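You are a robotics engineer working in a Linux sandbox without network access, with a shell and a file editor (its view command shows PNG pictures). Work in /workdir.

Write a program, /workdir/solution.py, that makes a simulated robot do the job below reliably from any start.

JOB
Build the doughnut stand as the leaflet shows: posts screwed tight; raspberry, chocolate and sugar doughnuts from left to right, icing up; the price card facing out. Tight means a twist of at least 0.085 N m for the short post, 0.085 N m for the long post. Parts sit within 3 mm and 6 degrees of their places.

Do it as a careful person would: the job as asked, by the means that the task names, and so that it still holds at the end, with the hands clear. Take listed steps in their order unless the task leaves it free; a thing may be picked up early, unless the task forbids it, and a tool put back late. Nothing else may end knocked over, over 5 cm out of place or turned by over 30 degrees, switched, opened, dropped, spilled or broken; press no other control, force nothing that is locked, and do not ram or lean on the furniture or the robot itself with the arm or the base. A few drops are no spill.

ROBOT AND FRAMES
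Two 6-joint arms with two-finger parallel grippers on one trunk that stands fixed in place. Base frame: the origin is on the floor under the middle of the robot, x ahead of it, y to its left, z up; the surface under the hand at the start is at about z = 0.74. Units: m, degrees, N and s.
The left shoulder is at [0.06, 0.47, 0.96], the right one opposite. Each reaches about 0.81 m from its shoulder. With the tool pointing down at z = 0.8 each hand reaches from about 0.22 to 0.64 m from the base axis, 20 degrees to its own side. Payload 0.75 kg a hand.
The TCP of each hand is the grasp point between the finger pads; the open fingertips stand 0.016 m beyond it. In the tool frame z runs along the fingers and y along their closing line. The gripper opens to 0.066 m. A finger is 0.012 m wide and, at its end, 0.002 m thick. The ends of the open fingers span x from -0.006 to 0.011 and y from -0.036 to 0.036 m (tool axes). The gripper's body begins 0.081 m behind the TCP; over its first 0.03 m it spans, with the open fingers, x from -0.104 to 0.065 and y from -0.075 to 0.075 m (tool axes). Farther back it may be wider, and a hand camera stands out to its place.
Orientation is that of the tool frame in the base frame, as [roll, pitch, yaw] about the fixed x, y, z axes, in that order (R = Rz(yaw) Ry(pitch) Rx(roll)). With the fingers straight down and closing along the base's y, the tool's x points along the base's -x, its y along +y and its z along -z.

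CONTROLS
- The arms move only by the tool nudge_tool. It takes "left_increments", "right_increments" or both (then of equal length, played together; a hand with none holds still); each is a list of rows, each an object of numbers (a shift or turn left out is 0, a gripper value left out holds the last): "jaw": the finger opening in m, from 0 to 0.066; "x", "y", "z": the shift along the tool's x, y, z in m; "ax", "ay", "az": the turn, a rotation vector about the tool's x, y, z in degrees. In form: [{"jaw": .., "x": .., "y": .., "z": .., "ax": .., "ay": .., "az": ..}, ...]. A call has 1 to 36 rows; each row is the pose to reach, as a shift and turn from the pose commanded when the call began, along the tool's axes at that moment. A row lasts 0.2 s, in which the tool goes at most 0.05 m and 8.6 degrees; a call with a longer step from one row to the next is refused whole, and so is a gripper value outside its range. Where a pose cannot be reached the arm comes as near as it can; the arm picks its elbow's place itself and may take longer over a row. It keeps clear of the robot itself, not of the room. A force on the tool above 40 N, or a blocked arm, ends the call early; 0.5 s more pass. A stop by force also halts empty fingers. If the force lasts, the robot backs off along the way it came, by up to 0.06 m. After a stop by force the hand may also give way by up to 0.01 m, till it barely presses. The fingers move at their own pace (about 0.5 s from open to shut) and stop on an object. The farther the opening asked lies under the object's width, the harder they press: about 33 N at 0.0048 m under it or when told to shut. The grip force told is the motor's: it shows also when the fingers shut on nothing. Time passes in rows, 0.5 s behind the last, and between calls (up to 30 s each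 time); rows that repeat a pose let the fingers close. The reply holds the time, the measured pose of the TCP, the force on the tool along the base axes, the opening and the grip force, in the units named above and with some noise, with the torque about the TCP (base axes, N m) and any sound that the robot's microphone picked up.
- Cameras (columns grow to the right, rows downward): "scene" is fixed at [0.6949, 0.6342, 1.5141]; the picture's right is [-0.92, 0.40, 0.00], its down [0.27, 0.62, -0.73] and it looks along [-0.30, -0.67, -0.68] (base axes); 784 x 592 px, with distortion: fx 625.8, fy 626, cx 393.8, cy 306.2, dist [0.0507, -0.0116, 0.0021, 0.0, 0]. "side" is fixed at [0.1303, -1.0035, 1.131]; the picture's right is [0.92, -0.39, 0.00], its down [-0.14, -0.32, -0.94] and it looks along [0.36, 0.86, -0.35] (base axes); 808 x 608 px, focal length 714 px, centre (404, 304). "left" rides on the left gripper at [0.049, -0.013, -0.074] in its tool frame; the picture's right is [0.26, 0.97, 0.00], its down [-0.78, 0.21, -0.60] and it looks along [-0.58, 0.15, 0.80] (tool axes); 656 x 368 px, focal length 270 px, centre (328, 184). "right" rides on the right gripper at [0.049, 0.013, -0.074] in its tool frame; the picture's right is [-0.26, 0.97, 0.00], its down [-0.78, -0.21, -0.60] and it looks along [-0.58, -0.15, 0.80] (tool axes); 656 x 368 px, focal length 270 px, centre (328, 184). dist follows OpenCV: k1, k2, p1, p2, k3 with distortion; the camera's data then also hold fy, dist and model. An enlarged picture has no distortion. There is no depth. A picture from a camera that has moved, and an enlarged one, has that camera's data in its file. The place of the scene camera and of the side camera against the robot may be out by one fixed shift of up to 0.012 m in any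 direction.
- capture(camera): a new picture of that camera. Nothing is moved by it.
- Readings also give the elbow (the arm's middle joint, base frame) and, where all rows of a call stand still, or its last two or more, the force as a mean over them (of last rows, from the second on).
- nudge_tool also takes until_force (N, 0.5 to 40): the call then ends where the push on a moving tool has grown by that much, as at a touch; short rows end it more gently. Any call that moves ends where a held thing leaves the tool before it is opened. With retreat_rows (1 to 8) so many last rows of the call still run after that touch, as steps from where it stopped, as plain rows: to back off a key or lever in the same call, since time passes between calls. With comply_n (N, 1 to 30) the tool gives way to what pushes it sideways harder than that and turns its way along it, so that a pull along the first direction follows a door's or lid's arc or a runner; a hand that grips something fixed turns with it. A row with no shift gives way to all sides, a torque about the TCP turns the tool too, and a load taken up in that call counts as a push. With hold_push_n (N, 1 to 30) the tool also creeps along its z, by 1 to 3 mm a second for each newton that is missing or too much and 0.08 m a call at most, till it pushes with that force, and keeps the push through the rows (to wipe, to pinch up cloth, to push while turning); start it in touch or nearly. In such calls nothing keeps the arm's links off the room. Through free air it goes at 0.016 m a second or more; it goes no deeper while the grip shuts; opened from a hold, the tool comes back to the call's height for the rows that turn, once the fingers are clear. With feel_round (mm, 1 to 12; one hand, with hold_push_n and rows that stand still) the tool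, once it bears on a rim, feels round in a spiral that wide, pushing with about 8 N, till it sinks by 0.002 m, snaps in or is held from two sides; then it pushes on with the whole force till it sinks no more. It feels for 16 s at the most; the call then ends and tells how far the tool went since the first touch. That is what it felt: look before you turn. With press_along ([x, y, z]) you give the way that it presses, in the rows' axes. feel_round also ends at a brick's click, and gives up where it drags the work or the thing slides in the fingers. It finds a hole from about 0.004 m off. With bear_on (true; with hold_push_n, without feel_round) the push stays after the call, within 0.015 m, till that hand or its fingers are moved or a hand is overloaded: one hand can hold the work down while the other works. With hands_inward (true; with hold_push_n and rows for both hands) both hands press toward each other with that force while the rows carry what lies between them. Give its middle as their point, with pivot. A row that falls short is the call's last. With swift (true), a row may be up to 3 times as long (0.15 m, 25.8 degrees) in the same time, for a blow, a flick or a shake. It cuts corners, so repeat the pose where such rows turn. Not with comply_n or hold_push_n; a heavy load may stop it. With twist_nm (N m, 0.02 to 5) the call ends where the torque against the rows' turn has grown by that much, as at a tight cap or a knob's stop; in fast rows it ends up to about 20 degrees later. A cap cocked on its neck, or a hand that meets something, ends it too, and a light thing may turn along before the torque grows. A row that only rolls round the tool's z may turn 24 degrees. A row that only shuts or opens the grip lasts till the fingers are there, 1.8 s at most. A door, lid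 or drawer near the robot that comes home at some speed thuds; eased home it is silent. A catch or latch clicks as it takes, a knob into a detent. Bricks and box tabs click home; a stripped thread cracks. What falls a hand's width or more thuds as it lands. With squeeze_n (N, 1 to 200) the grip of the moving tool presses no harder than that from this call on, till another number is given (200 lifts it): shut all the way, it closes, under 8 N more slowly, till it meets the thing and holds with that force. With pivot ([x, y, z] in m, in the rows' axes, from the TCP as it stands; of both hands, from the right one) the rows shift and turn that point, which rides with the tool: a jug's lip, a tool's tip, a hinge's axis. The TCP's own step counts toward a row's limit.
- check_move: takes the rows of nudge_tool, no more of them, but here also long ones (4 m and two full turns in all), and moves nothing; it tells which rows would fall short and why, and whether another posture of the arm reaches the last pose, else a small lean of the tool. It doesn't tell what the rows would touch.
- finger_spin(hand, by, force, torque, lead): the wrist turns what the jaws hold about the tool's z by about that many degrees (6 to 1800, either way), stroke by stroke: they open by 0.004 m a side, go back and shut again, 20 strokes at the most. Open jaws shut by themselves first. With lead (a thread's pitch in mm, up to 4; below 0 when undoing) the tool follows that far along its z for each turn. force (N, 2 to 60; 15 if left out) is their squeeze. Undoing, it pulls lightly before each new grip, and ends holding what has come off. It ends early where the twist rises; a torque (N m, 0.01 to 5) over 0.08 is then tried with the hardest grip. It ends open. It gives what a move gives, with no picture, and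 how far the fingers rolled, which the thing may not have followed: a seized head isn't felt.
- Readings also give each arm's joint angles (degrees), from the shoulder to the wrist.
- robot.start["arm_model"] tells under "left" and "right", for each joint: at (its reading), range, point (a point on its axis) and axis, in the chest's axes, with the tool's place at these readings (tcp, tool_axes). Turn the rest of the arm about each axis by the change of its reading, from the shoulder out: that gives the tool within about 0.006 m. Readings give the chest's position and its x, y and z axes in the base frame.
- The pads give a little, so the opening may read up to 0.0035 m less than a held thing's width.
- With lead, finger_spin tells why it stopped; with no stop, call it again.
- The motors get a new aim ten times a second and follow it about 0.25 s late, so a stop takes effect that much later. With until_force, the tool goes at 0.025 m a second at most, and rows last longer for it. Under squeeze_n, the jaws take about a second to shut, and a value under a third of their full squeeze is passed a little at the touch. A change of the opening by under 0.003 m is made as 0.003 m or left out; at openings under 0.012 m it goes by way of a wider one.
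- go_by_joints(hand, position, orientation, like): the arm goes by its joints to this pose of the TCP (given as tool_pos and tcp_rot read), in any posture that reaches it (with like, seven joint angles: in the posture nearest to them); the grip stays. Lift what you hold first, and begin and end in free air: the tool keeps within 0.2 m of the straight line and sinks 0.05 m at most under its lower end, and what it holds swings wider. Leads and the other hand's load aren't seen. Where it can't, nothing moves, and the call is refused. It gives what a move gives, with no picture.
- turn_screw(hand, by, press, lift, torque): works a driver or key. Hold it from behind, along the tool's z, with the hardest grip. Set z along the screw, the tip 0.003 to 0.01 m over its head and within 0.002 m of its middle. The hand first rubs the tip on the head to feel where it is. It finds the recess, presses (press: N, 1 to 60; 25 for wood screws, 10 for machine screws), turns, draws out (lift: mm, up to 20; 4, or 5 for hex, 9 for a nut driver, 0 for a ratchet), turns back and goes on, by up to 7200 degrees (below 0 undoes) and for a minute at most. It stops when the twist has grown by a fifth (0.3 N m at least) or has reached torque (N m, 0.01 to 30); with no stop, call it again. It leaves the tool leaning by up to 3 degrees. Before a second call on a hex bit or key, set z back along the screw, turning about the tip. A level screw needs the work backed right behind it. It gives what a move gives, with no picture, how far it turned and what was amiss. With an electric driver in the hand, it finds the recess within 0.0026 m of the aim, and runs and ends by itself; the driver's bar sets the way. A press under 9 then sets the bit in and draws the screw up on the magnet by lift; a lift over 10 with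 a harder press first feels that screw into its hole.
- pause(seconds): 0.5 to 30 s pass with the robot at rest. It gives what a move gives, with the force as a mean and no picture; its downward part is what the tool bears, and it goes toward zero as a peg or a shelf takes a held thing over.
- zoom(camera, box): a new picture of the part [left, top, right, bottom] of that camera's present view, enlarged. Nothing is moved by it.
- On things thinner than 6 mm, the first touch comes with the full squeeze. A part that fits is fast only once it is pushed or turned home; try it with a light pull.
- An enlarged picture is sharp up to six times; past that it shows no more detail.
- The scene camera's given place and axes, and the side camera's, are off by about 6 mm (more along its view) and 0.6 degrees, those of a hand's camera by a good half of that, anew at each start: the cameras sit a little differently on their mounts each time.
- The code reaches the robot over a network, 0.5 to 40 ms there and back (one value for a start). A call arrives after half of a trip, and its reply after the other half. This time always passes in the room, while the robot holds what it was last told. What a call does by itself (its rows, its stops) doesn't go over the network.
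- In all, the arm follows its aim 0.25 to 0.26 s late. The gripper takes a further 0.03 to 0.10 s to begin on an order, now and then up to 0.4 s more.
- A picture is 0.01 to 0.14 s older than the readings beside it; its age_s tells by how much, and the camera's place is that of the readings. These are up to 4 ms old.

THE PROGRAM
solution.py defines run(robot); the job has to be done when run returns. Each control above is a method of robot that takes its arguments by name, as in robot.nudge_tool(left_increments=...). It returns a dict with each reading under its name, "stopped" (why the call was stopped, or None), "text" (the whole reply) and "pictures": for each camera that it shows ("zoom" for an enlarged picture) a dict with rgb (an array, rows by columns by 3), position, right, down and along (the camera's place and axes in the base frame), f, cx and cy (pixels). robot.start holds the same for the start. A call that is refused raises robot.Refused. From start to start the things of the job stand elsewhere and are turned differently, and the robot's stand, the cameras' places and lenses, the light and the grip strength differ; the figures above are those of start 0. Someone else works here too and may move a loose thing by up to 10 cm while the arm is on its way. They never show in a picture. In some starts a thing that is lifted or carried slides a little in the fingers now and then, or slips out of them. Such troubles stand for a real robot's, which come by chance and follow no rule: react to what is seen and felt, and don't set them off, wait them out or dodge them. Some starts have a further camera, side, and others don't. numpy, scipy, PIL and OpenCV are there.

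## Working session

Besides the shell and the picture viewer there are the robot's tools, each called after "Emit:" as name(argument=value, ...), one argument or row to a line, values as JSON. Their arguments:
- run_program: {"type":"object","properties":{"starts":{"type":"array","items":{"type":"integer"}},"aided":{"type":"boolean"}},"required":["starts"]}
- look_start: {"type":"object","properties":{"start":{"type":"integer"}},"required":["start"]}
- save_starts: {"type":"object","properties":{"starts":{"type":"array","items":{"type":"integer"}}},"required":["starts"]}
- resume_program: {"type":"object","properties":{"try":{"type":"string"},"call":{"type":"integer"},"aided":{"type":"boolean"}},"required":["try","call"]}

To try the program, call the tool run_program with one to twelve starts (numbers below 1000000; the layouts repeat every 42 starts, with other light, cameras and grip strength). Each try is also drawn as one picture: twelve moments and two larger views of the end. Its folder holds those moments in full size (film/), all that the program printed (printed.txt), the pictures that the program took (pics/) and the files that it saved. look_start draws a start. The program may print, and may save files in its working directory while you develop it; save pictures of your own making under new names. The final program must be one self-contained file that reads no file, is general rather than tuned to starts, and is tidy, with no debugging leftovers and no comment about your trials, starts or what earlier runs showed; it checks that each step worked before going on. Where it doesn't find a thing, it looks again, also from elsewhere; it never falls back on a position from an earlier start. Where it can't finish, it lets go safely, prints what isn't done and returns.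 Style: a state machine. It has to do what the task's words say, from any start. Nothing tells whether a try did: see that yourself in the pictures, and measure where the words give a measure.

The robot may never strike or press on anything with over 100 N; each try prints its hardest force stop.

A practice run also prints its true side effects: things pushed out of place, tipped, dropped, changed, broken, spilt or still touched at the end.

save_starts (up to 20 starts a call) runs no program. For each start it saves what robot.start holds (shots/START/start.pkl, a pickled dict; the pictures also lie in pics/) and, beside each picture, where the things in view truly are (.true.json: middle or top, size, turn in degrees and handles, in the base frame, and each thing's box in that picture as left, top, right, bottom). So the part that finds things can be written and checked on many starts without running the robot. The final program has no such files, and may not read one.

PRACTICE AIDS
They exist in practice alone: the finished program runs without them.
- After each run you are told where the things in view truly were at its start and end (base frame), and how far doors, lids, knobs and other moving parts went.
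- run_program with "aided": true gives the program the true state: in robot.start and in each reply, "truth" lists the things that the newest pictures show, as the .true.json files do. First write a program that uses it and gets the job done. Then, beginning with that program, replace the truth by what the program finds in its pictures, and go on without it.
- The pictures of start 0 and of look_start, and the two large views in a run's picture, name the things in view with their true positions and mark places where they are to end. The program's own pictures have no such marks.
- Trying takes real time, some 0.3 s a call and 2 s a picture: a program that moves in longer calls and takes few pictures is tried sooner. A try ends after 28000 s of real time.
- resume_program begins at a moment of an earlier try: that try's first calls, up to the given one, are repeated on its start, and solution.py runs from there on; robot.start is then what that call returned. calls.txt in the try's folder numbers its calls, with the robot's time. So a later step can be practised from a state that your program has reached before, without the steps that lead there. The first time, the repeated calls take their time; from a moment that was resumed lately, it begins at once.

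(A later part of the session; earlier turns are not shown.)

```bash
cd /workdir; cat src/10_head.py src/20_geom.py src/30_arm.py src/35_room.py
```

```text
"""Builds the doughnut stand of the leaflet."""
from enum import Enum, auto

import cv2
import numpy as np
from scipy import ndimage
from scipy.optimize import least_squares
from scipy.spatial.transform import Rotation

# ---------------------------------------------------------------- the parts (m)
TABLE = 0.740
TRAY = TABLE + 0.006
SLAB = np.array([0.270, 0.130, 0.025])
MARBLE = TABLE + 0.028
# Places on the stand: origin in the middle of the marble's top, -y towards the customer.
STUDS = np.array([[-0.085, 0.022, 0.0], [0.0, 0.022, 0.0], [0.085, 0.022, 0.0]])
STUD_HEIGHT = 0.017
SLOT = np.array([0.0, -0.048, 0.0])
BRASS = np.array([0.074, 0.012, 0.011])
SLOT_FLOOR = 0.005
DISC_RADIUS, DISC_HEIGHT = 0.029, 0.009
RING_RADIUS, RING_HEIGHT = 0.029, 0.021
POST_RADIUS, FERRULE = 0.007, 0.011
POST_LENGTHS = {"short post": 0.085, "long post": 0.106}
CARD = np.array([0.060, 0.003, 0.046])
RACK, RACK_HOLES, RACK_FLOOR = np.array([0.180, 0.060, 0.030]), (-0.06, 0.0, 0.06), 0.008
HOLDER, HOLDER_FLOOR = np.array([0.076, 0.052, 0.012]), 0.012
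LEAFLET, LEAFLET_LEAN = np.array([0.43, 0.30]), 0.25
# What goes on each stud, from left to right as the customer sees it.
POSTS = ("short post", "long post", "short post")
FLAVOURS, RING_COUNTS = ("raspberry", "chocolate", "sugar"), (3, 4, 3)
PART_COUNTS = {"disc": 3, "short post": 2, "long post": 1, "card": 1, **dict(zip(FLAVOURS, RING_COUNTS))}
UP = np.array([0.0, 0.0, 1.0])


class Setback(Exception):
    """A step did not work out; the state machine looks again and repeats it."""


# ---------------------------------------------------------------- geometry
def rot_y(degrees):
    c, s = np.cos(np.radians(degrees)), np.sin(np.radians(degrees))
    return np.array([[c, 0.0, s], [0.0, 1.0, 0.0], [-s, 0.0, c]])


def rot_z(degrees):
    c, s = np.cos(np.radians(degrees)), np.sin(np.radians(degrees))
    return np.array([[c, -s, 0.0], [s, c, 0.0], [0.0, 0.0, 1.0]])


def pose(position=(0.0, 0.0, 0.0), rotation=None):
    matrix = np.eye(4)
    matrix[:3, 3] = position
    if rotation is not None:
        matrix[:3, :3] = rotation
    return matrix


def inverse(frame):
    return pose(-frame[:3, :3].T @ frame[:3, 3], frame[:3, :3].T)


def apply(frame, points):
    return np.asarray(points, float) @ frame[:3, :3].T + frame[:3, 3]


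def shifted(frame, shift):
    return pose(frame[:3, 3] + shift, frame[:3, :3])


def levelled(frame, height):
    return pose(np.r_[frame[:2, 3], height], rot_z(heading(frame[:3, 0])))


def from_twist(twist):
    """Pose from a shift (m) and a rotation vector (degrees)."""
    return pose(twist[:3], cv2.Rodrigues(np.radians(np.asarray(twist[3:6], float)))[0])


def to_twist(frame):
    return np.r_[frame[:3, 3], Rotation.from_matrix(frame[:3, :3]).as_rotvec(degrees=True)]


def heading(vector):
    return np.degrees(np.arctan2(vector[1], vector[0]))


def wrap(degrees):
    return (degrees + 180.0) % 360.0 - 180.0


def lean(axis):
    """Angle between an axis and the vertical."""
    return np.degrees(np.arccos(min(1.0, abs(axis[2]))))


def flat_distance(a, b):
    return np.linalg.norm(np.asarray(a)[..., :2] - np.asarray(b)[..., :2], axis=-1)


def tool_rotation(azimuth, tilt=0.0):
    """Fingers down, leaning by tilt towards azimuth, closing level and across it."""
    return rot_z(azimuth) @ rot_y(180.0 - tilt)


def lathe(profile, sides=48):
    """Points of a round body from its (radius, height) profile."""
    turn = np.linspace(0.0, 2 * np.pi, sides, endpoint=False)
    return np.array([[r * np.cos(a), r * np.sin(a), z] for r, z in profile for a in turn])


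def block(low, high, step=np.inf):
    """Points on the surface of a box, at most step apart."""
    axes = [np.linspace(a, b, max(2, int(np.ceil((b - a) / step)) + 1)) for a, b in zip(low, high)]
    points = np.stack(np.meshgrid(*axes, indexing="ij"), -1).reshape(-1, 3)
    return points[(np.isclose(points, low) | np.isclose(points, high)).any(1)]


# ---------------------------------------------------------------- the arms
SHOULDERS = {"left": np.array([0.06, 0.47, 0.96]), "right": np.array([0.06, -0.47, 0.96])}
UPPER_ARM = np.array([0.06, 0.0, 0.30])
FOREARM, HAND_LENGTH = 0.30, 0.1998
JOINT_LOW = np.array([-110.0, -60.0, 22.0, -100.0, 6.0, -168.0])
JOINT_HIGH = np.array([110.0, 69.5, 165.0, 100.0, 121.0, 168.0])
COMPLIANCE = np.array([0.75, 0.15, 0.15, 0.5, 0.4, 0.0])    # how far each joint gives, in degrees a newton metre
MOST_LEAD = 0.06                                            # an arm that trails its command by more counts as blocked
WIDE_OPEN = 0.066
HAND_FOCAL, HAND_PICTURE = 270.0, np.array([656, 368])
FINGERTIP = np.array([0.0035, 0.0, 0.016])
# Cross sections of a finger: z, lowest x, highest x, inner and outer y beyond the half opening.
FINGER = np.array([[0.016, -0.002, 0.009, 0.0, 0.002], [-0.025, -0.017, 0.018, 0.0035, 0.020],
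                   [-0.045, -0.028, 0.028, 0.005, 0.026], [-0.068, -0.021, 0.020, 0.007, 0.026]])
HAND_BODY = np.vstack([block((-0.020, -0.075, -0.097), (0.020, 0.075, -0.074), 0.014),
                       block((0.038, -0.025, -0.092), (0.062, 0.025, -0.070), 0.014),
                       block((-0.116, -0.025, -0.135), (-0.060, 0.025, -0.095), 0.018),
                       block((-0.040, -0.030, -0.200), (0.040, 0.030, -0.100), 0.030)])


def finger_section(row, side, opening):
    z, x0, x1, y0, y1 = row
    return [[x, side * (opening / 2 + y), z] for x in (x0, (x0 + x1) / 2, x1) for y in (y0, y1)]


def hand_points(opening):
    """Points all over the hand, in the tool frame."""
    rows = [[np.interp(-z, -FINGER[:, 0], column) for column in FINGER.T]
            for z in np.linspace(FINGER[0, 0], FINGER[-1, 0], 13)]
    return np.vstack([HAND_BODY] + [finger_section(row, side, opening) for row in rows for side in (-1, 1)])


class Arm:
    """One arm, with a model of its joint errors and of its joints' friction.

    Poses are true poses in the base frame; joints are in the terms of the readings.
    """

    def __init__(self, robot, hand):
        self.robot, self.hand = robot, hand
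        self.side = 1.0 if hand == "right" else -1.0
        self.shoulder = SHOULDERS[hand]
        self.errors = np.zeros(15)          # joint offsets, gravity flex, camera mount
        self.lag_trim = np.zeros((6, 2))    # learnt part of the lag, by joint and direction
        self.command = None                 # joints last commanded; None when not known
        self.load = None                    # points of the held thing, in the tool frame
        self.table_tint = None
        self.take_reading(robot.start)
        self.jaw = self.opening
        self.nominal_mount = inverse(self.forward(self.q)) @ picture_pose(robot.start["pictures"][hand])

    # ---- model
    def chain(self, q):
        turned = rot_z(self.side * q[0])
        upper = turned @ rot_y(q[1])
        fore = upper @ rot_y(q[2])
        rolled = fore @ rot_z(self.side * q[3])
        tool = rolled @ rot_y(q[4]) @ rot_z(self.side * q[5])
        elbow = self.shoulder + upper @ UPPER_ARM
        wrist = elbow + fore[:, 2] * FOREARM
        points = np.array([self.shoulder, self.shoulder, elbow, wrist, wrist, wrist])
        axes = np.array([self.side * UP, turned[:, 1], turned[:, 1], self.side * fore[:, 2], rolled[:, 1],
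                         self.side * tool[:, 2]])
        return pose(wrist + tool[:, 2] * HAND_LENGTH, tool), points, axes

    def forward(self, q):
        return self.chain(q)[0]

    def backward(self, tool):
        wrist = tool[:3, 3] - tool[:3, 2] * HAND_LENGTH - self.shoulder
        span, upper = np.linalg.norm(wrist), np.linalg.norm(UPPER_ARM)
        if not 0.1 < span < upper + FOREARM:
            return None
        at_shoulder = np.degrees(np.arccos((upper ** 2 + span ** 2 - FOREARM ** 2) / (2 * upper * span)))
        at_wrist = np.degrees(np.arccos((FOREARM ** 2 + span ** 2 - upper ** 2) / (2 * FOREARM * span)))
        slope = heading((wrist[2], np.hypot(wrist[0], wrist[1])))
        lift = slope - at_shoulder - heading(UPPER_ARM[[2, 0]])
        rest = (rot_z(heading(wrist)) @ rot_y(slope + at_wrist)).T @ tool[:3, :3]
        return np.array([self.side * heading(wrist), lift, slope + at_wrist - lift, self.side * heading(rest[:, 2]),
                         np.degrees(np.arccos(np.clip(rest[2, 2], -1, 1))),
                         self.side * heading((-rest[2, 0], rest[2, 1]))])

    @staticmethod
    def weight_torques(q):
        """Rough torques of the arm's own weight about the shoulder, the elbow and the wrist (N m)."""
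        upper = np.linalg.norm(UPPER_ARM) * np.sin(np.radians(q[1] + heading(UPPER_ARM[[2, 0]])))
        fore = FOREARM * np.sin(np.radians(q[1] + q[2]))
        hand = 0.08 * np.sin(np.radians(q[1] + q[2] + q[4] * np.sign(np.cos(np.radians(q[3])))))
        return 7.85 * np.array([2.5 * upper + 1.5 * fore + hand, 1.5 * fore + hand, hand])

    def joint_errors(self, q, errors):
        total = errors[:6].copy()
        total[[1, 2, 4]] += errors[6:9] * self.weight_torques(q)
        return total

    def tool_at(self, q, errors=None):
        return self.forward(q + self.joint_errors(q, self.errors if errors is None else errors))

    def mount(self, errors=None):
        return self.nominal_mount @ from_twist((self.errors if errors is None else errors)[9:])

    def joints_for(self, tool):
        """The readings at which the tool truly has this pose, or None if it is out of reach."""
        q = self.backward(tool)
        if q is None:
            return None
        q = q - self.joint_errors(q - self.joint_errors(q, self.errors), self.errors)
        return q if np.all(q > JOINT_LOW) and np.all(q < JOINT_HIGH) else None

    @property
    def tool(self):
        return self.tool_at(self.q)

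    def bearing(self, place):
        return heading(np.asarray(place)[:2] - self.shoulder[:2])

    def take_reading(self, reply):
        """Fuses the rounded joint angles with the finer readings of the tool and the elbow."""
        q = np.delete(np.array(reply[self.hand + "_joint angles"], float), 2)
        turn = Rotation.from_euler("xyz", reply[self.hand + "_tcp_rot"], degrees=True).as_matrix()
        tool, points, axes = self.chain(q)
        at_tool = np.radians(np.cross(axes, tool[:3, 3] - points).T)
        at_elbow = np.radians(np.cross(axes, points[2] - points).T) * (np.arange(6) < 2)
        metre = 700.0
        slopes = np.vstack([np.eye(6), axes.T, metre * at_tool, metre * at_elbow])
        misses = np.r_[np.zeros(6), to_twist(pose(rotation=turn @ tool[:3, :3].T))[3:],
                       metre * (reply[self.hand + "_tool_pos"] - tool[:3, 3]),
                       metre * (reply[self.hand + "_elbow"] - points[2])]
        self.q = q + np.linalg.lstsq(slopes, misses, rcond=None)[0]
        self.opening = reply[self.hand + "_opening"]
        self.reply = reply

    # ---- motion
    def lag(self, q, way):
        """How far each joint ends from its command when it moves the given way (-1, 0 or 1)."""
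        shoulder, elbow, wrist = self.weight_torques(q)
        sag = np.array([0.0, 0.165 * shoulder, 0.15 * elbow, 0.0, 0.1 + 0.3 * wrist, 0.0])
        friction = np.array([0.30, 0.108 * abs(shoulder), 0.42, 0.18, 0.22, 0.40])
        trim = np.where(way == 0, self.lag_trim.mean(1), self.lag_trim[np.arange(6), (way > 0).astype(int)])
        return sag - way * friction + trim

    def sync(self):
        """Makes the commanded pose known again, without moving."""
        command = self.q - self.lag(self.q, np.zeros(6))
        command[2] = max(command[2], JOINT_LOW[2] - 6.0)
        tool = self.forward(command)
        self.take_reading(self.robot.go_by_joints(
            hand=self.hand, position=tool[:3, 3].tolist(), like=np.insert(command, 2, 0.0).tolist(),
            orientation=Rotation.from_matrix(tool[:3, :3]).as_euler("xyz", degrees=True).tolist()))
        self.command = command

    def nudge(self, twists, **options):
        rows = [dict(zip(("x", "y", "z", "ax", "ay", "az"), map(float, twist)), jaw=min(float(self.jaw), WIDE_OPEN))
                for twist in twists]
        self.command = None
        self.take_reading(self.robot.nudge_tool(**{self.hand + "_increments": rows}, **options))
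        if "out of reach" in self.reply["text"]:
            raise Setback(f"the {self.hand} arm fell short of a pose")

    def send(self, commands, **options):
        """Plays joint commands, a row each, with rows put in between where a step is too long."""
        if self.command is None:
            self.sync()
        rows = [self.command]
        for command in commands:
            step = to_twist(inverse(self.forward(rows[-1])) @ self.forward(command))
            parts = int(max(np.linalg.norm(step[:3]) / 0.045, np.linalg.norm(step[3:]) / 8.0)) + 1
            rows += list(np.linspace(rows[-1], command, parts + 1)[1:])
        for first in range(1, len(rows), 36):
            origin = inverse(self.forward(self.command))
            batch = rows[first:first + 36]
            self.nudge([to_twist(origin @ self.forward(row)) for row in batch], **options)
            if self.reply["stopped"]:
                raise Setback(f"the {self.hand} arm was stopped: {self.reply['stopped']}")
            self.command = batch[-1]

    def follow(self, path, learn=True, rest=0):
        """Leads the joints along a path, commanding each ahead by its friction."""
        if self.command is None:
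            self.sync()
        way, anchor, commands = np.zeros(6), self.q.copy(), []
        for q in path:
            moving = np.abs(q - anchor) > (0.04, 0.07, 0.08, 0.1, 0.1, 0.3)
            way = np.where(moving, np.sign(q - anchor), way)
            anchor = np.where(moving, q, anchor)
            commands.append(q - self.lag(q, way))
        self.send(commands + commands[-1:] * rest)
        miss = self.q - path[-1]
        if learn and np.abs(miss).max() < 2.0:
            for joint in np.flatnonzero(way):
                self.lag_trim[joint, int(way[joint] > 0)] += 0.4 * miss[joint]
            self.lag_trim = np.clip(self.lag_trim, -0.7, 0.7)

    def line_path(self, start, goal, speed):
        """Joints along a straight line of the tool, a row apart; None if a part is out of reach."""
        twist = to_twist(inverse(start) @ goal)
        rows = int(max(np.linalg.norm(twist[:3]) / (0.2 * speed), np.linalg.norm(twist[3:]) / 5.0)) + 1
        path = [self.joints_for(start @ from_twist(twist * (row + 1) / rows)) for row in range(rows)]
        return None if any(q is None for q in path) else path

    def line(self, goal, speed=0.05, **options):
        path = self.line_path(self.tool, goal, speed)
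        if path is None:
            raise Setback(f"a pose is out of the {self.hand} arm's reach")
        self.follow(path, **options)

    def glide(self, corners, speed=0.2):
        """Runs through joint corners with a soft start and a soft stop."""
        corners = np.array([self.q] + list(corners))
        tools = [self.forward(q) for q in corners]
        steps = [to_twist(inverse(a) @ b) for a, b in zip(tools, tools[1:])]
        rows = np.cumsum([0.0] + [max(np.linalg.norm(step[:3]) / (0.2 * speed), np.linalg.norm(step[3:]) / 7.5,
                                      np.abs(turn).max() / 7.5, 1e-3)
                                  for step, turn in zip(steps, np.diff(corners, axis=0))])
        count = int(np.ceil(rows[-1])) + 3
        paces = np.minimum(1.0, np.minimum(np.arange(1, count + 1), np.arange(count, 0, -1)) / 3.0)
        stations = np.cumsum(paces) / paces.sum() * rows[-1]
        self.follow([np.array([np.interp(s, rows, column) for column in corners.T]) for s in stations], rest=1)

    def settle(self, goal, point=FINGERTIP, level=0.0007, height=0.001, tries=8):
        """Corrects the pose until a point of the tool is within the tolerances of its place."""
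        for _ in range(tries):
            miss = apply(self.tool, point) - apply(goal, point)
            if np.hypot(miss[0], miss[1]) <= level and abs(miss[2]) <= height:
                return True
            self.line(goal)
        return False

    def grip(self, opening, squeeze=200, rows=3):
        """Sets the fingers while the arm stands still."""
        self.jaw = opening
        if self.command is None:
            self.nudge(np.zeros((rows, 6)), squeeze_n=squeeze)
        else:
            self.send([self.q - self.lag(self.q, np.zeros(6))] * rows, squeeze_n=squeeze)

    def roll(self, degrees, pace=20.0, **options):
        """Turns the tool about its own axis; tells whether the turn ran to its end."""
        if self.command is None:
            self.sync()
        angles, command = np.linspace(0, degrees, int(abs(degrees) / pace) + 2)[1:], self.command
        self.nudge([(0, 0, 0, 0, 0, angle) for angle in angles], **options)
        self.command = None if self.reply["stopped"] else command + np.eye(6)[5] * self.side * degrees
        return not self.reply["stopped"]

    def haul(self, shift):
        """Pulls a heavy load along a level line, bearing a part of its weight, for as far as the arm's strength goes."""
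        start, length = self.tool, np.linalg.norm(shift)
        force, progress = 4.0 * shift / length + 6.0 * UP, []
        while len(progress) < 8 or progress[-1] > progress[-8] + 0.003:
            progress.append((self.tool[:3, 3] - start[:3, 3]) @ shift / length)
            behind, aim = (shifted(start, shift * min(1.0, (progress[-1] + ahead) / length) + 0.002 * UP) for ahead in (0.0, 0.01))
            origin, q = self.joints_for(behind), self.joints_for(aim)
            if progress[-1] > length - 0.004 or self.opening < 0.001 or origin is None or q is None:
                return
            _, points, axes = self.chain(q)
            free = q - self.lag(q, np.sign(q - origin) * (np.abs(q - origin) > 0.1))
            give = COMPLIANCE[:, None] * np.cross(axes, aim[:3, 3] - points)
            while flat_distance(self.forward(free + give @ force)[:3, 3], self.forward(self.q)[:3, 3]) > MOST_LEAD:
                force[:2] *= 0.95
            self.send(np.linspace(self.command, free + give @ force, 3)[1:])
            force += (200.0, 200.0, 1500.0) * (aim[:3, 3] - self.tool[:3, 3])
            force[2] = np.clip(force[2], -3.0, 20.0)

    # ---- the hand's camera
    def look(self):
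        return View(self.robot.capture(camera=self.hand)["pictures"][self.hand], self)


# ---------------------------------------------------------------- keeping clear
def prism(centre, top, half=(0.0, 0.0), radius=0.0, yaw=0.0, slope=0.0):
    """An obstacle from the table up to top: a box grown by radius, leaning along its x by slope."""
    return np.array([centre[0], centre[1], top, half[0], half[1], radius,
                     np.cos(np.radians(yaw)), np.sin(np.radians(yaw)), slope])


def clearance(points, obstacles):
    """The least distance from points (..., n, 3) to the obstacles; below zero inside one."""
    if not len(obstacles):
        return np.full(points.shape[:-2], 1.0)
    x, y, top, half_x, half_y, radius, cos, sin, slope = np.array(obstacles, np.float32).T
    points = points.astype(np.float32)
    dx, dy, z = points[..., 0:1] - x, points[..., 1:2] - y, points[..., 2:3]
    along = np.abs(dx * cos + dy * sin - slope * (z - TABLE)) - half_x
    across = np.abs(dy * cos - dx * sin) - half_y
    beside = np.hypot(np.maximum(along, 0), np.maximum(across, 0)) + np.minimum(np.maximum(along, across), 0) - radius
    gap = np.hypot(np.maximum(beside, 0), np.maximum(z - top, 0)) + np.minimum(np.maximum(beside, z - top), 0)
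    return gap.min(axis=(-1, -2))


GROUND = prism((0.5, 0.0), TRAY, (2.0, 2.0))
TRUNK = [prism((0.0, 0.0), 0.85, (0.18, 0.64))] + [prism(shoulder, 0.90, radius=0.115) for shoulder in SHOULDERS.values()]


def moving_points(arm):
    points = hand_points(arm.opening)
    return points if arm.load is None else np.vstack([points, arm.load])


def raised(arm, tool, height):
    """Joints for this pose lifted to a height, drawn in towards the shoulder as far as that needs."""
    inward = np.r_[arm.shoulder[:2] - tool[:2, 3], 0.0] / flat_distance(arm.shoulder, tool[:3, 3])
    for pull in np.arange(0.0, 0.2, 0.01):
        q = arm.joints_for(shifted(tool, pull * inward + max(0.0, height - tool[2, 3]) * UP))
        if q is not None:
            return q
    return None


def route_clearance(arm, corners, obstacles):
    """By how much a route keeps more than its due distance, which is less near its two ends."""
    points, route = moving_points(arm), [arm.q]
    for corner in corners:
        route += list(np.linspace(route[-1], corner, int(np.abs(corner - route[-1]).max() / 2.0) + 2)[1:])
    tools = [arm.tool_at(q) for q in route]
    gaps = np.array([clearance(apply(tool, points), obstacles) for tool in tools])
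    places = np.array([tool[:3, 3] for tool in tools])
    due = np.full(len(route), 0.025)
    for end in (0, -1):
        due = np.minimum(due, gaps[end] - 0.003 + 0.2 * np.maximum(np.linalg.norm(places - places[end], axis=1) - 0.04, 0))
    return np.min(gaps - due)


def travel(arm, goal, obstacles, speed=0.2):
    """Takes the arm to these joints by the lowest route that is clear."""
    if goal is None:
        raise Setback(f"a pose is out of the {arm.hand} arm's reach")
    obstacles, routes = list(obstacles) + [GROUND], []
    for height in (0.0, 0.82, 0.86, 0.90, 0.94, 0.98, 1.04, 1.10):
        corners = [raised(arm, arm.tool, height), raised(arm, arm.tool_at(goal), height), goal] if height else [goal]
        if any(corner is None for corner in corners):
            continue
        routes.append((route_clearance(arm, corners, obstacles), corners))
        if routes[-1][0] >= 0:
            break
    spare, corners = max(routes, key=lambda route: route[0])
    if spare < -0.015:
        raise Setback(f"the {arm.hand} arm has no clear route")
    arm.glide(corners, speed)


def tool_seeing(arm, target, distance, rotation, row=110):
    """The tool pose with this rotation from which the target shows in the given row, midway across."""
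    ray = np.array([0.0, (row - 184) / 270, 1.0])
    return pose(target - rotation @ apply(arm.mount(), distance * ray / np.linalg.norm(ray)), rotation)


def viewpoint(arm, target, distance, obstacles, turn=0.0, least_tilt=-10):
    """Joints from which the hand's camera looks at the target as steeply as it can; None if it cannot."""
    for tilt in range(least_tilt, 51, 10):
        tool = tool_seeing(arm, target, distance, tool_rotation(arm.bearing(target), tilt) @ rot_z(turn))
        q = arm.joints_for(tool)
        if q is not None and q[4] > 12 and clearance(apply(tool, moving_points(arm)), obstacles) > 0.02:
            return q
    return None
```

```bash
cd /workdir; cat src/70_skills.py src/80_machine.py
```

```text
# ---------------------------------------------------------------- looking, taking and putting
HOVER = 0.035
PECKS = 0.001 * np.array([0.0, 1.4, -1.4, 0.0, 2.8, -2.8, 0.7, -0.7, 4.2, -4.2])
THREAD_START = DISC_HEIGHT + 0.004      # a post's foot over the marble when its thread begins to bite
THREAD_TURNS, THREAD_PITCH = 4.0, 0.001
TIGHT, POST_SQUEEZE = 0.085, 30         # N m, N
PROOF_TWISTS = 10 * (TIGHT,) + 3 * (0.07,) + 3 * (0.055,)   # a weak grip slips before the wrist feels the whole twist


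class Fitter:
    """The two arms at the bench, and the moves that the job is made of."""

    def __init__(self, robot):
        self.arms = [Arm(robot, "left"), Arm(robot, "right")]
        self.bench = Bench(self.arms)
        self.stand = self.bench.stand
        self.arm = self.arms[0]     # the arm at work; the other one is parked
        self.thing = None           # the part in its hand
        self.held = None            # that part's pose in the tool frame

    # ---- getting about
    def nearest_arm(self, place):
        return min(self.arms, key=lambda arm: flat_distance(arm.shoulder, place))

    def park(self, arm):
        place = np.r_[arm.shoulder[:2] + (0.20, -0.10 * arm.side), 1.05]
        goal = arm.joints_for(pose(place, tool_rotation(-20 * arm.side)))
        if np.abs(goal - arm.q).max() > 6:
            travel(arm, goal, self.bench.obstacles() + [BLANKET], 0.22)

    def use(self, arm):
        for other in self.arms:
            if other is not arm:
                self.park(other)
        self.arm = arm

    def go(self, tool):
        travel(self.arm, self.arm.joints_for(tool), self.bench.obstacles())

    def back_off(self, way, most):
        """Draws the hand back the given way, as far as the arm can."""
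        for distance in np.arange(most, 0.005, -0.01):
            path = self.arm.line_path(self.arm.tool, shifted(self.arm.tool, distance * way), 0.03)
            if path is not None:
                return self.arm.follow(path, learn=False)

    def look_at(self, target, distance, cover=(), **how):
        """A list with the view of the target from this far off, or an empty one if the arm cannot get there."""
        obstacles = self.bench.obstacles() + list(cover)
        goal = viewpoint(self.arm, np.asarray(target), distance, obstacles, **how)
        if goal is None:
            return []
        travel(self.arm, goal, obstacles)
        return [self.arm.look()]

    # ---- finding things
    def survey(self, shift):
        """Looks the whole table over with both hands, calibrating them the first time."""
        views = []
        for arm in self.arms:
            self.use(arm)
            if arm.jaw < 0.06:
                self.park(arm)
                arm.grip(WIDE_OPEN)
            for x, y in SURVEY_SPOTS:
                views += self.look_at((x + shift[0], -arm.side * y + shift[1], TABLE), 0.38, [BLANKET])
            if arm not in self.stand.tips:
                views += self.calibrate(views)
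        atlas = Atlas(views)
        if self.bench.holder is not None:
            self.find_base(self.stand.pose, atlas)
        self.bench.read(atlas)

    def calibrate(self, views):
        first = self.stand.pose is None
        guess, score = spot_slab(Atlas(views)) if first else (self.stand.pose, 1.0)
        if score < 0.3:
            raise Setback("the base is not in sight")
        obstacles, views = self.bench.obstacles(), []
        for q in calibration_poses(self.arm, guess, obstacles, 8):
            travel(self.arm, q, obstacles)
            views.append(self.arm.look())
        self.stand.calibrate_on(views, guess, moved=first)
        return views

    def find_base(self, guess, atlas=None):
        """Measures the base's pose anew, from several sides if need be."""
        if atlas is not None:
            spotted, score = spot_slab(atlas)
            guess = spotted if score > 0.3 else guess
        for distance, turn in ((0.28, 0), (0.34, 70), (0.34, -70), (0.40, 0)):
            for view in self.look_at(guess[:3, 3], distance, [BLANKET], turn=turn):
                found = self.stand.locate(view, guess)
                if found is not None:
                    self.stand.pose = levelled(found, MARBLE)
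                    return
        raise Setback("the base is not in sight")

    def see_base(self, view):
        """The base's pose from this view or, if that shows too little of it, from a look at it and back here."""
        seen, q = self.stand.track(view), self.arm.q
        if seen is not None:
            return seen
        known = self.stand.pose
        self.find_base(known)
        if np.max(flat_distance(apply(known, STUDS), self.stand.place(STUDS))) > 0.004:
            raise Setback("the base is not where it was")
        travel(self.arm, q, self.bench.obstacles())
        return self.stand.pose

    def measure(self, thing, views, rough):
        """Fits a part to the views; gives how far from its last known place it lies."""
        if thing.is_round:
            spread, keep = (0.01, 0.01, 0.0015, 1.0, 1.0, 0.01), None
        elif thing.kind == "card":
            spread, keep = (0.01, 0.01, 0.001, 3.0, 0.5, 6.0), lambda points: points[:, 2] > 0.014
        else:
            spread, keep = (0.006, 0.006, 0.0015, 2.0, 2.0, 0.01), lambda points: points[:, 2] > 0.03
        found, support = thing.fit(views, thing.pose, spread, (0.012, 0.005, 0.002, 0.0015)[0 if rough else 1:], keep=keep)
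        if support < 0.45:
            raise Setback(f"a {thing.kind} is not where it was")
        moved, thing.pose = flat_distance(found[:3, 3], thing.place), found
        return moved

    def measure_held(self, view):
        """Looks how the part lies in the fingers; gives by how much (degrees) it has swung there."""
        found, support = self.thing.fit_held(view, self.held)
        if support < 0.5:
            return 0.0
        swing = lean(found[:3, 2] @ self.held[:3, :3])
        self.hold(self.thing, found)
        return swing

    # ---- taking and letting go
    def hold(self, thing, held):
        self.thing, self.held = thing, held
        self.arm.load = None if thing is None else apply(held, thing.hull_points())

    def is_gripping(self, thing):
        return thing.grip_range[0] < self.arm.opening < thing.grip_range[1]

    def pick(self, arm, thing, rotation):
        """Takes a part and lifts it; False if it lay elsewhere than thought, so that the grip needs a new plan."""
        self.use(arm)
        arm.jaw, views, known = thing.open_jaw, [], thing.pose
        if not thing.is_round:
            facing = heading(thing.pose[:3, 1]) if thing.kind == "card" else arm.bearing(thing.place)
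            for aside in (0, 50) if thing.kind == "card" else (50,):
                views += self.look_at(apply(thing.pose, 0.7 * thing.height * UP), 0.17, least_tilt=10,
                                      turn=wrap(arm.bearing(thing.place) - facing + aside))
        self.go(thing.grip_pose(rotation) @ pose((0.0, 0.0, -APPROACH)))
        views.append(arm.look())
        if self.measure(thing, views, rough=True) > 0.008:
            return False
        if thing.kind == "card":
            rotation = rot_z(heading(thing.pose[:3, 0]) - heading(known[:3, 0])) @ rotation
        arm.line(thing.grip_pose(rotation) @ pose((0.0, 0.0, -0.028)))
        self.measure(thing, views[:-1] + [arm.look()], rough=False)
        grip = thing.grip_pose(rotation)
        arm.line(grip @ pose((0.0, 0.0, -0.008)), 0.03)
        arm.line(grip, 0.01)
        arm.settle(grip, level=0.001, tries=3)
        arm.grip(0.0, thing.squeeze, rows=9 if thing.kind in FLAVOURS else 5)
        if not self.is_gripping(thing):
            raise Setback(f"the fingers missed the {thing.kind}")
        self.hold(thing, thing.in_grip(arm.tool))
        self.bench.take(thing)
        arm.line(shifted(arm.tool, (0.025 if thing.is_round else 0.038) * UP), 0.03)
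        self.check_hold()
        if thing.kind != "card":
            self.measure_held(arm.look())
        return True

    def check_hold(self):
        if not self.is_gripping(self.thing):
            raise Setback(f"the {self.thing.kind} slipped out of the fingers")

    def let_go(self):
        """Opens the fingers and draws the hand back."""
        self.arm.grip(self.thing.release_jaw, self.thing.squeeze, rows=4)
        self.hold(None, None)
        self.arm.line(self.arm.tool @ pose((0.0, 0.0, -0.035)))

    def lower(self, entry, depth, point=None, give=0.0033):
        """Lowers the hand from above the entry pose till it is depth under it or held up; gives how far under it got."""
        arm, point = self.arm, self.held[:3, 3] if point is None else point
        arm.line(shifted(entry, 0.008 * UP), 0.03)
        arm.line(shifted(entry, 0.002 * UP), 0.01)
        arm.settle(shifted(entry, 0.002 * UP), point, level=0.0005)
        return self.press(entry, 0.0005, depth, point, 0.0015, give)

    def press(self, entry, start, depth, point, step, give=0.0033):
        for aim in np.r_[np.arange(start, depth, step), depth]:
            self.arm.line(shifted(entry, -aim * UP), 0.012, learn=False)
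            sunk = apply(entry, point)[2] - apply(self.arm.tool, point)[2]
            if aim - sunk > give:
                break
        self.check_hold()
        return sunk

    def play(self, tool, point):
        """How far a point of the held part follows when the hand is moved to and fro along its closing line."""
        places = []
        for side in (1, -1, 0):
            self.arm.line(tool @ pose((0.0, 0.003 * side, 0.0)), 0.012, learn=False)
            places.append(apply(self.arm.tool, point))
        return abs((places[0] - places[1]) @ tool[:3, 1])

    # ---- moving things on the table
    def set_down(self, spot):
        cost, tool = plan_put(self.arm, self.bench, self.thing, self.held, spot, HOVER, on_stand=False)
        if tool is None:
            raise Setback(f"there is no room to set the {self.thing.kind} down")
        self.go(shifted(tool, HOVER * UP))
        self.check_hold()
        self.arm.line(shifted(tool, 0.008 * UP), 0.03)
        self.press(tool, -0.003, 0.0, self.held[:3, 3], 0.003)
        self.thing.pose = levelled(self.arm.tool @ self.held, spot[2, 3])
        self.bench.things.insert(0, self.thing)
        self.let_go()

    def put_aside(self):
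        """Sets the held part down on a free spot, so that it can be taken with a better grip."""
        strains = spot_strains(self.bench, self.thing, self.nearest_arm(self.stand.pose[:3, 3]))
        spot = plan_spot(self.arm, self.bench, self.thing, self.held, strains, tries=30)[1]
        if spot is None:
            raise Setback(f"there is no spot for the {self.thing.kind}")
        self.set_down(spot)

    def ferry(self, thing, arm, rotation, spot):
        """Moves a disc or a doughnut to a spot, having seen that the spot is bare."""
        self.use(arm)
        around = apply(spot, lathe([(radius, 0.005) for radius in (0.01, 0.02, 0.03)], 12))
        for view in self.look_at(spot[:3, 3], 0.25):
            if flat_distance(spot[:3, 3], thing.place) > 0.08 and view.sample(view.ground, view.project(around[None])).mean() < 0.6:
                raise Setback("a spot that seemed free is taken")
        if self.pick(arm, thing, rotation):
            thing.moves += 1
            self.set_down(spot)

    def drag(self, arm, grip, shift):
        """Pulls the base along the table by one of its studs."""
        self.use(arm)
        arm.jaw, before = 0.03, self.stand.pose
        self.go(shifted(grip, 0.05 * UP))
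        grip = self.see_base(arm.look()) @ inverse(before) @ grip
        arm.line(shifted(grip, 0.008 * UP), 0.03)
        arm.line(grip, 0.01)
        arm.settle(grip, tries=3)
        arm.grip(0.0, rows=5)
        arm.haul(shift)
        arm.grip(0.0, rows=2)
        made = arm.tool[:3, 3] - grip[:3, 3]
        arm.grip(0.03)
        arm.line(shifted(arm.tool, 0.04 * UP))
        stud = min(STUDS, key=lambda stud: flat_distance(apply(before, stud), grip[:3, 3]))
        centres, turns = dragged(planar(before[:3, 3]), planar(before[:3, 0]), planar(stud), planar(made) / DRAG_STEP / 20)
        self.stand.pose = pose((centres[-1].real, centres[-1].imag, MARBLE), rot_z(np.angle(turns[-1], deg=True)))
        self.find_base(self.stand.pose)

    # ---- fitting the parts
    def hover_over(self, local, hover, measure=True):
        """Brings the held part over its place on the stand and looks; gives the part's pose there, as now seen."""
        for _ in range(3):
            cost, tool = plan_put(self.arm, self.bench, self.thing, self.held, self.stand.pose @ pose(local), hover)
            if tool is None:
                raise Setback(f"there is no room to fit the {self.thing.kind}")
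            seat = inverse(self.stand.pose) @ tool @ self.held
            self.go(shifted(tool, (hover + local[2] - seat[2, 3]) * UP))
            self.check_hold()
            view = self.arm.look()
            if not measure or self.measure_held(view) < 2.5:
                break
        return self.see_base(view) @ seat

    def seek_stud(self, entry, depth, caught, give):
        """Lowers the held part on to a stud, wiping to and fro if it is held up; gives how far it sank."""
        point = self.held[:3, 3]
        sunk = self.lower(entry, depth, give=give)
        if sunk < caught:
            self.play(shifted(entry, -(sunk + 0.002) * UP), point)
            sunk = self.press(entry, sunk + 0.002, max(depth, sunk + 0.002), point, 0.0015, give)
        return sunk

    def fit_disc(self, stud):
        for peck in PECKS:
            seat = self.hover_over(STUDS[stud], STUD_HEIGHT + 0.02)
            entry = shifted(seat, STUD_HEIGHT * UP) @ inverse(self.held) @ pose((peck, 0.0, 0.0))
            if (self.seek_stud(entry, 0.0065, 0.004, 0.0033) > 0.004
                    and self.press(entry, 0.009, STUD_HEIGHT, self.held[:3, 3], 0.003) > 0.013):
                self.bench.built[stud].append("disc")
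                self.let_go()
                return
            self.arm.line(shifted(entry, 0.01 * UP), 0.02, learn=False)
        raise Setback("the disc does not go on to its stud")

    def stand_post(self, stud):
        """Sets a post on its stud, where the thread begins."""
        for peck in PECKS:
            seat = self.hover_over(STUDS[stud] + THREAD_START * UP, 0.024)
            entry = shifted(seat, (STUD_HEIGHT - THREAD_START) * UP) @ inverse(self.held)
            entry = shifted(entry, peck * np.cross(entry[:3, 1], UP))
            sunk = self.seek_stud(entry, 0.008, 0.003, 0.0026)
            if sunk > 0.0005 and self.play(shifted(entry, (0.0012 - sunk) * UP), self.held[:3, 3]) < 0.002:
                self.arm.line(shifted(entry, -(sunk + 0.001) * UP), 0.012, learn=False)
                self.bench.built[stud].append(self.thing.kind)
                self.let_go()
                return
            self.arm.line(shifted(entry, 0.01 * UP), 0.02, learn=False)
        raise Setback("the post does not go on to its stud")

    def take_post(self, place):
        """Opens the fingers, turns the wrist all the way back, and grips the post afresh."""
        arm = self.arm
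        arm.grip(0.03, rows=4)
        arm.settle(pose(place, tool_rotation(heading(-arm.tool[:3, 0]))), level=0.002, height=0.003, tries=2)
        arm.roll(-150 - arm.side * arm.q[5])
        grip = pose(place, tool_rotation(heading(-arm.tool[:3, 0])))
        arm.settle(grip, level=0.001, height=0.0015, tries=3)
        arm.grip(0.0, POST_SQUEEZE, rows=5)
        if not 0.011 < arm.opening < 0.016:
            raise Setback("the fingers missed the post on its stud")
        return grip

    def reach_for_post(self, stud):
        """Brings the open fingers round the top of a post that stands on its stud; gives the tool's place."""
        post = Thing(POSTS[stud], self.stand.pose @ pose(STUDS[stud] + THREAD_START * UP))
        self.use(self.nearest_arm(post.place))
        arm, obstacles = self.arm, self.bench.obstacles()
        arm.jaw = post.open_jaw
        grips = [post.grip_pose(tool_rotation(arm.bearing(post.place) + turn)) for turn in range(-140, 141, 20)]
        above = cheapest((awkwardness(arm, [tool], arm.jaw, obstacles) + 6 * unseen_marble(arm, tool, self.stand), tool)
                         for tool in (shifted(grip, 0.03 * UP) for grip in grips))[1]
        if above is None:
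            raise Setback("no hand can stand upright over the post")
        self.go(above)
        view = arm.look()
        post.pose = self.see_base(view) @ pose(STUDS[stud] + THREAD_START * UP)
        place = post.grip_pose(above[:3, :3])[:3, 3] - 0.005 * UP
        self.measure(post, [view], rough=True)
        arm.line(pose(place, above[:3, :3]), 0.03)
        return place

    def tighten(self, stud):
        """Runs a post down its thread, twists it till the fingers slip, and measures the twist that it withstands."""
        place, bench = self.reach_for_post(stud), self.bench
        arm = self.arm
        while bench.turns[stud] < THREAD_TURNS:
            grip = self.take_post(place - bench.turns[stud] * THREAD_PITCH * UP)
            arm.line(shifted(grip, -0.001 * UP), 0.012, learn=False)
            for _ in range(4):
                arm.roll(75)
                bench.turns[stud] += 75 / 360
                if bench.turns[stud] > THREAD_TURNS or flat_distance(arm.tool[:3, 3], place) > 0.004:
                    break
        place = place - THREAD_TURNS * THREAD_PITCH * UP
        for twist in PROOF_TWISTS:
            self.take_post(place)
            if not arm.roll(50, pace=5, twist_nm=twist):
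                bench.twists[stud] = twist
                break
        for _ in range(3):
            self.take_post(place)
            arm.roll(35, pace=2.5)
        arm.grip(0.036, rows=4)
        arm.line(pose(place + 0.04 * UP, arm.tool[:3, :3]))
        if not bench.twists[stud]:
            raise Setback("the post does not come tight")

    def ring_seat(self, stud):
        """Where on the stand the next doughnut is to lie, and how far over that it clears the post."""
        height = self.bench.stack_top(stud) - MARBLE
        return STUDS[stud] + height * UP, DISC_HEIGHT + POST_LENGTHS[POSTS[stud]] - height

    def thread_ring(self, stud):
        local, over = self.ring_seat(stud)
        seat = self.hover_over(local, over + 0.015)
        tool = pose(seat[:3, 3] - self.arm.tool[:3, :3] @ self.held[:3, 3], self.arm.tool[:3, :3])
        entry = shifted(tool, (MARBLE + local[2] + over + 0.004 - seat[2, 3]) * UP)
        self.arm.line(entry, 0.02)
        self.arm.settle(entry, self.held[:3, 3], level=0.001, height=0.002, tries=3)
        self.arm.line(shifted(tool, 0.009 * UP), 0.035)
        self.arm.line(shifted(tool, 0.003 * UP), 0.012)
        self.arm.settle(shifted(tool, 0.003 * UP), self.held[:3, 3], level=0.0006, height=0.002, tries=4)
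        self.check_hold()
        self.bench.built[stud].append(self.thing.kind)
        self.let_go()
        self.arm.look()

    def measure_card(self):
        """Looks at the held card against plain marble, as its glossy face mirrors all else."""
        places = [SLOT + (x, 0.003, 0.025) for x in STUDS[::2, 0]]
        place = cheapest((plan_put(self.arm, self.bench, self.thing, self.held, self.stand.pose @ pose(place), 0.008)[0], place)
                         for place in places)[1]
        if place is not None:
            self.hover_over(place, 0.008)

    def insert_card(self):
        """Puts one corner into the slot first, slides it to the slot's end, and then lets the card down level."""
        arm, mouth = self.arm, BRASS[2] - SLOT_FLOOR
        for aside in 0.001 * np.array([0, 0, 0.8, -0.8, 1.6, -1.6, 0.4, -0.4, 2.4, -2.4]):
            self.measure_card()
            seat = self.hover_over(SLOT + SLOT_FLOOR * UP, 0.028, measure=False)
            end = np.sign((seat[:3, 3] - arm.shoulder) @ seat[:3, 0]) * -1
            corner = np.array([end * CARD[0] / 2, 0.0, 0.0])

            def tool(inward, height, slant):
                card = seat @ pose(corner + (-end * inward, aside, height), rot_y(end * slant)) @ pose(-corner)
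                return card @ inverse(self.held)

            point, entry = apply(self.held, corner), tool(0.0025, mouth, 7.0)
            sunk = self.lower(entry, 0.005, point)
            if sunk > 0.0025:
                arm.line(tool(-0.0012, 0.002, 7.0), 0.01, learn=False)
                for slant in (4.0, 2.0, 0.0):
                    arm.line(tool(-0.0012, 0.002, slant), 0.01, learn=False)
                sunk = self.press(tool(0.0, mouth, 0.0), mouth - 0.001, mouth + 0.001, self.held[:3, 3], 0.002)
                if sunk > mouth - 0.002 and self.play(tool(0.0, mouth - sunk + 0.001, 0.0), self.held[:3, 3]) < 0.004:
                    arm.line(tool(0.0, mouth - sunk - 0.0005, 0.0), 0.01, learn=False)
                    self.bench.card_in_slot = True
                    self.let_go()
                    return
            arm.line(shifted(arm.tool, 0.015 * UP), 0.02, learn=False)
        raise Setback("the card does not go into its slot")


# ---------------------------------------------------------------- the state machine
class State(Enum):
    SURVEY = auto()
    PLACE_BASE = auto()
    DISCS = auto()
    POSTS = auto()
    DOUGHNUTS = auto()
    CARD = auto()
    INSPECT = auto()
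    RECOVER = auto()
    DONE = auto()


MOST_STEPS, MOST_SETBACKS = 150, 8
SURVEY_SHIFTS = ((0.0, 0.0), (0.04, 0.05), (-0.04, -0.05), (0.04, -0.05), (-0.04, 0.05))


class Job:
    """Each state does one step of the leaflet and gives the state that follows."""

    def __init__(self, robot):
        self.robot, self.fitter = robot, Fitter(robot)
        self.bench, self.stand = self.fitter.bench, self.fitter.stand
        self.surveys = 0
        self.states = {State.SURVEY: self.survey, State.PLACE_BASE: self.place_base, State.DISCS: self.discs,
                       State.POSTS: self.posts, State.DOUGHNUTS: self.doughnuts, State.CARD: self.card,
                       State.INSPECT: self.inspect, State.RECOVER: self.recover}

    def work(self):
        state, setbacks = State.SURVEY, 0
        for _ in range(MOST_STEPS):
            try:
                state = self.states[state]()
            except (Setback, self.robot.Refused) as setback:
                print(f"Setback in {state.name}: {setback}")
                state, setbacks = State.RECOVER, setbacks + 1
            if state is State.DONE or setbacks > MOST_SETBACKS:
                break
        self.finish()

    def next_step(self):
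        built = self.bench.built
        if not any(built) and out_of_reach(planar(self.stand.pose[:3, 3]), planar(self.stand.pose[:3, 0]), self.bench.leaflet) > 0:
            return State.PLACE_BASE
        if not all(built):
            return State.DISCS
        if not all(self.bench.twists):
            return State.POSTS
        if any(self.bench.rings_wanted(stud) for stud in range(3)):
            return State.DOUGHNUTS
        return State.INSPECT if self.bench.card_in_slot else State.CARD

    def fetch(self, kind, local, hover):
        """Works towards having a part in the hand that can fit it; tells whether that is now so."""
        fitter, bench = self.fitter, self.bench
        if fitter.thing is not None:
            return True
        things, target = bench.loose(kind), self.stand.pose @ pose(local)
        if not things:
            raise Setback(f"no {kind} is in sight")
        cost, choice = cheapest((cost, (arm, thing, rotation)) for arm in fitter.arms for thing in things
                                for cost, rotation in [plan_fitting(arm, bench, thing, target, hover)])
        receiver = fitter.nearest_arm(target[:3, 3])
        if things[0].is_round and cost > best_fitting(receiver, bench, things[0], target, hover) + 4.0:
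            ferry = cheapest((cost, (thing, *plan)) for thing in things if choice is None or thing.moves < 1
                             for cost, plan in [plan_ferry(fitter.arms, bench, thing, receiver)] if plan)[1]
            if ferry is not None and (choice is None or choice[1].moves < 1):
                fitter.ferry(*ferry)
                return False
        if choice is None:
            raise Setback(f"no {kind} can be brought to the stand")
        return fitter.pick(*choice)

    def survey(self):
        self.surveys += 1
        self.fitter.survey(SURVEY_SHIFTS[(self.surveys - 1) % len(SURVEY_SHIFTS)])
        return self.next_step()

    def place_base(self):
        arm, grip, shift, in_the_way, lane = plan_drag(self.fitter.arms, self.bench)
        if not in_the_way:
            self.fitter.drag(arm, grip, shift)
            return self.next_step()
        thing = in_the_way[0]
        plan = plan_ferry(self.fitter.arms, self.bench, thing, self.fitter.nearest_arm(lane[-1]), lane)[1]
        if plan is None:
            raise Setback(f"a {thing.kind} cannot be taken out of the base's way")
        self.fitter.ferry(thing, *plan)
        return self.next_step()

    def discs(self):
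        stud = self.bench.built.index([])
        if self.fetch("disc", STUDS[stud], STUD_HEIGHT + 0.02):
            self.fitter.fit_disc(stud)
        return self.next_step()

    def posts(self):
        stud = next(stud for stud in (1, 0, 2) if not self.bench.twists[stud])
        if len(self.bench.built[stud]) > 1:
            self.fitter.tighten(stud)
        elif self.fetch(POSTS[stud], STUDS[stud] + THREAD_START * UP, 0.024):
            self.fitter.stand_post(stud)
        return self.next_step()

    def doughnuts(self):
        stud = next(stud for stud in range(3) if self.bench.rings_wanted(stud))
        local, over = self.fitter.ring_seat(stud)
        if self.fetch(FLAVOURS[stud], local, over + 0.015):
            self.fitter.thread_ring(stud)
        return self.next_step()

    def card(self):
        if self.fetch("card", SLOT + SLOT_FLOOR * UP, 0.028):
            self.fitter.insert_card()
        return self.next_step()

    def inspect(self):
        fitter = self.fitter
        fitter.use(fitter.arms[0])
        for turn in (0, 60, -60):
            fitter.look_at(self.stand.place((0.0, 0.0, 0.04)), 0.28, turn=turn, least_tilt=20)
        return State.DONE

    def recover(self):
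        fitter, arm = self.fitter, self.fitter.arm
        arm.take_reading(self.robot.pause(seconds=1.0))
        if fitter.thing is not None and fitter.is_gripping(fitter.thing):
            fitter.back_off(UP, 0.12)
            fitter.find_base(self.stand.pose)
            fitter.thing.setbacks += 1
            if fitter.thing.setbacks % 2 == 0 and fitter.thing.kind != "card":
                fitter.put_aside()
            return self.next_step()
        fitter.hold(None, None)
        arm.grip(max(arm.jaw, arm.opening + 0.012 if arm.opening < 0.05 else WIDE_OPEN))
        fitter.back_off(-arm.tool[:3, 2], 0.04)
        return State.SURVEY

    def finish(self):
        for arm in self.fitter.arms:
            self.fitter.park(arm)


def run(robot):
    Job(robot).work()
```

```bash
cd /workdir; grep -v "veins\|   fit\|held \|press\|picked\|find_base" runs/032_start8/trace.txt | head -60
```

```text
0s c2 v-1 == call 151 PLACE_BASE
0s c2 v-1 drag left [ 0. 80.  0.] tilt 20
284s c24 v0    hauled [481.2  53.5 793.8] [5.1, -17.0, -13.5] 0.0053
290s c29 v1    base [480.9  32.7] -2
290s c29 v1 == call 178 PLACE_BASE
290s c29 v1 drag left [-40.   69.3   0. ] tilt 35
310s c46 v2    hauled [526.3 120.5 790.2] [11.7, -6.6, -12.0] 0.0053
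317s c51 v3    base [458.   71.9] 18
317s c51 v3 == call 200 PLACE_BASE
317s c51 v3 drag left [-45.   77.9   0. ] tilt 0
340s c71 v4    hauled [488.4 198.  787. ] [4.1, -11.6, -13.4] 0.0053
346s c76 v5    base [436.2 122.4] 42
346s c76 v5 == call 225 DISCS
```

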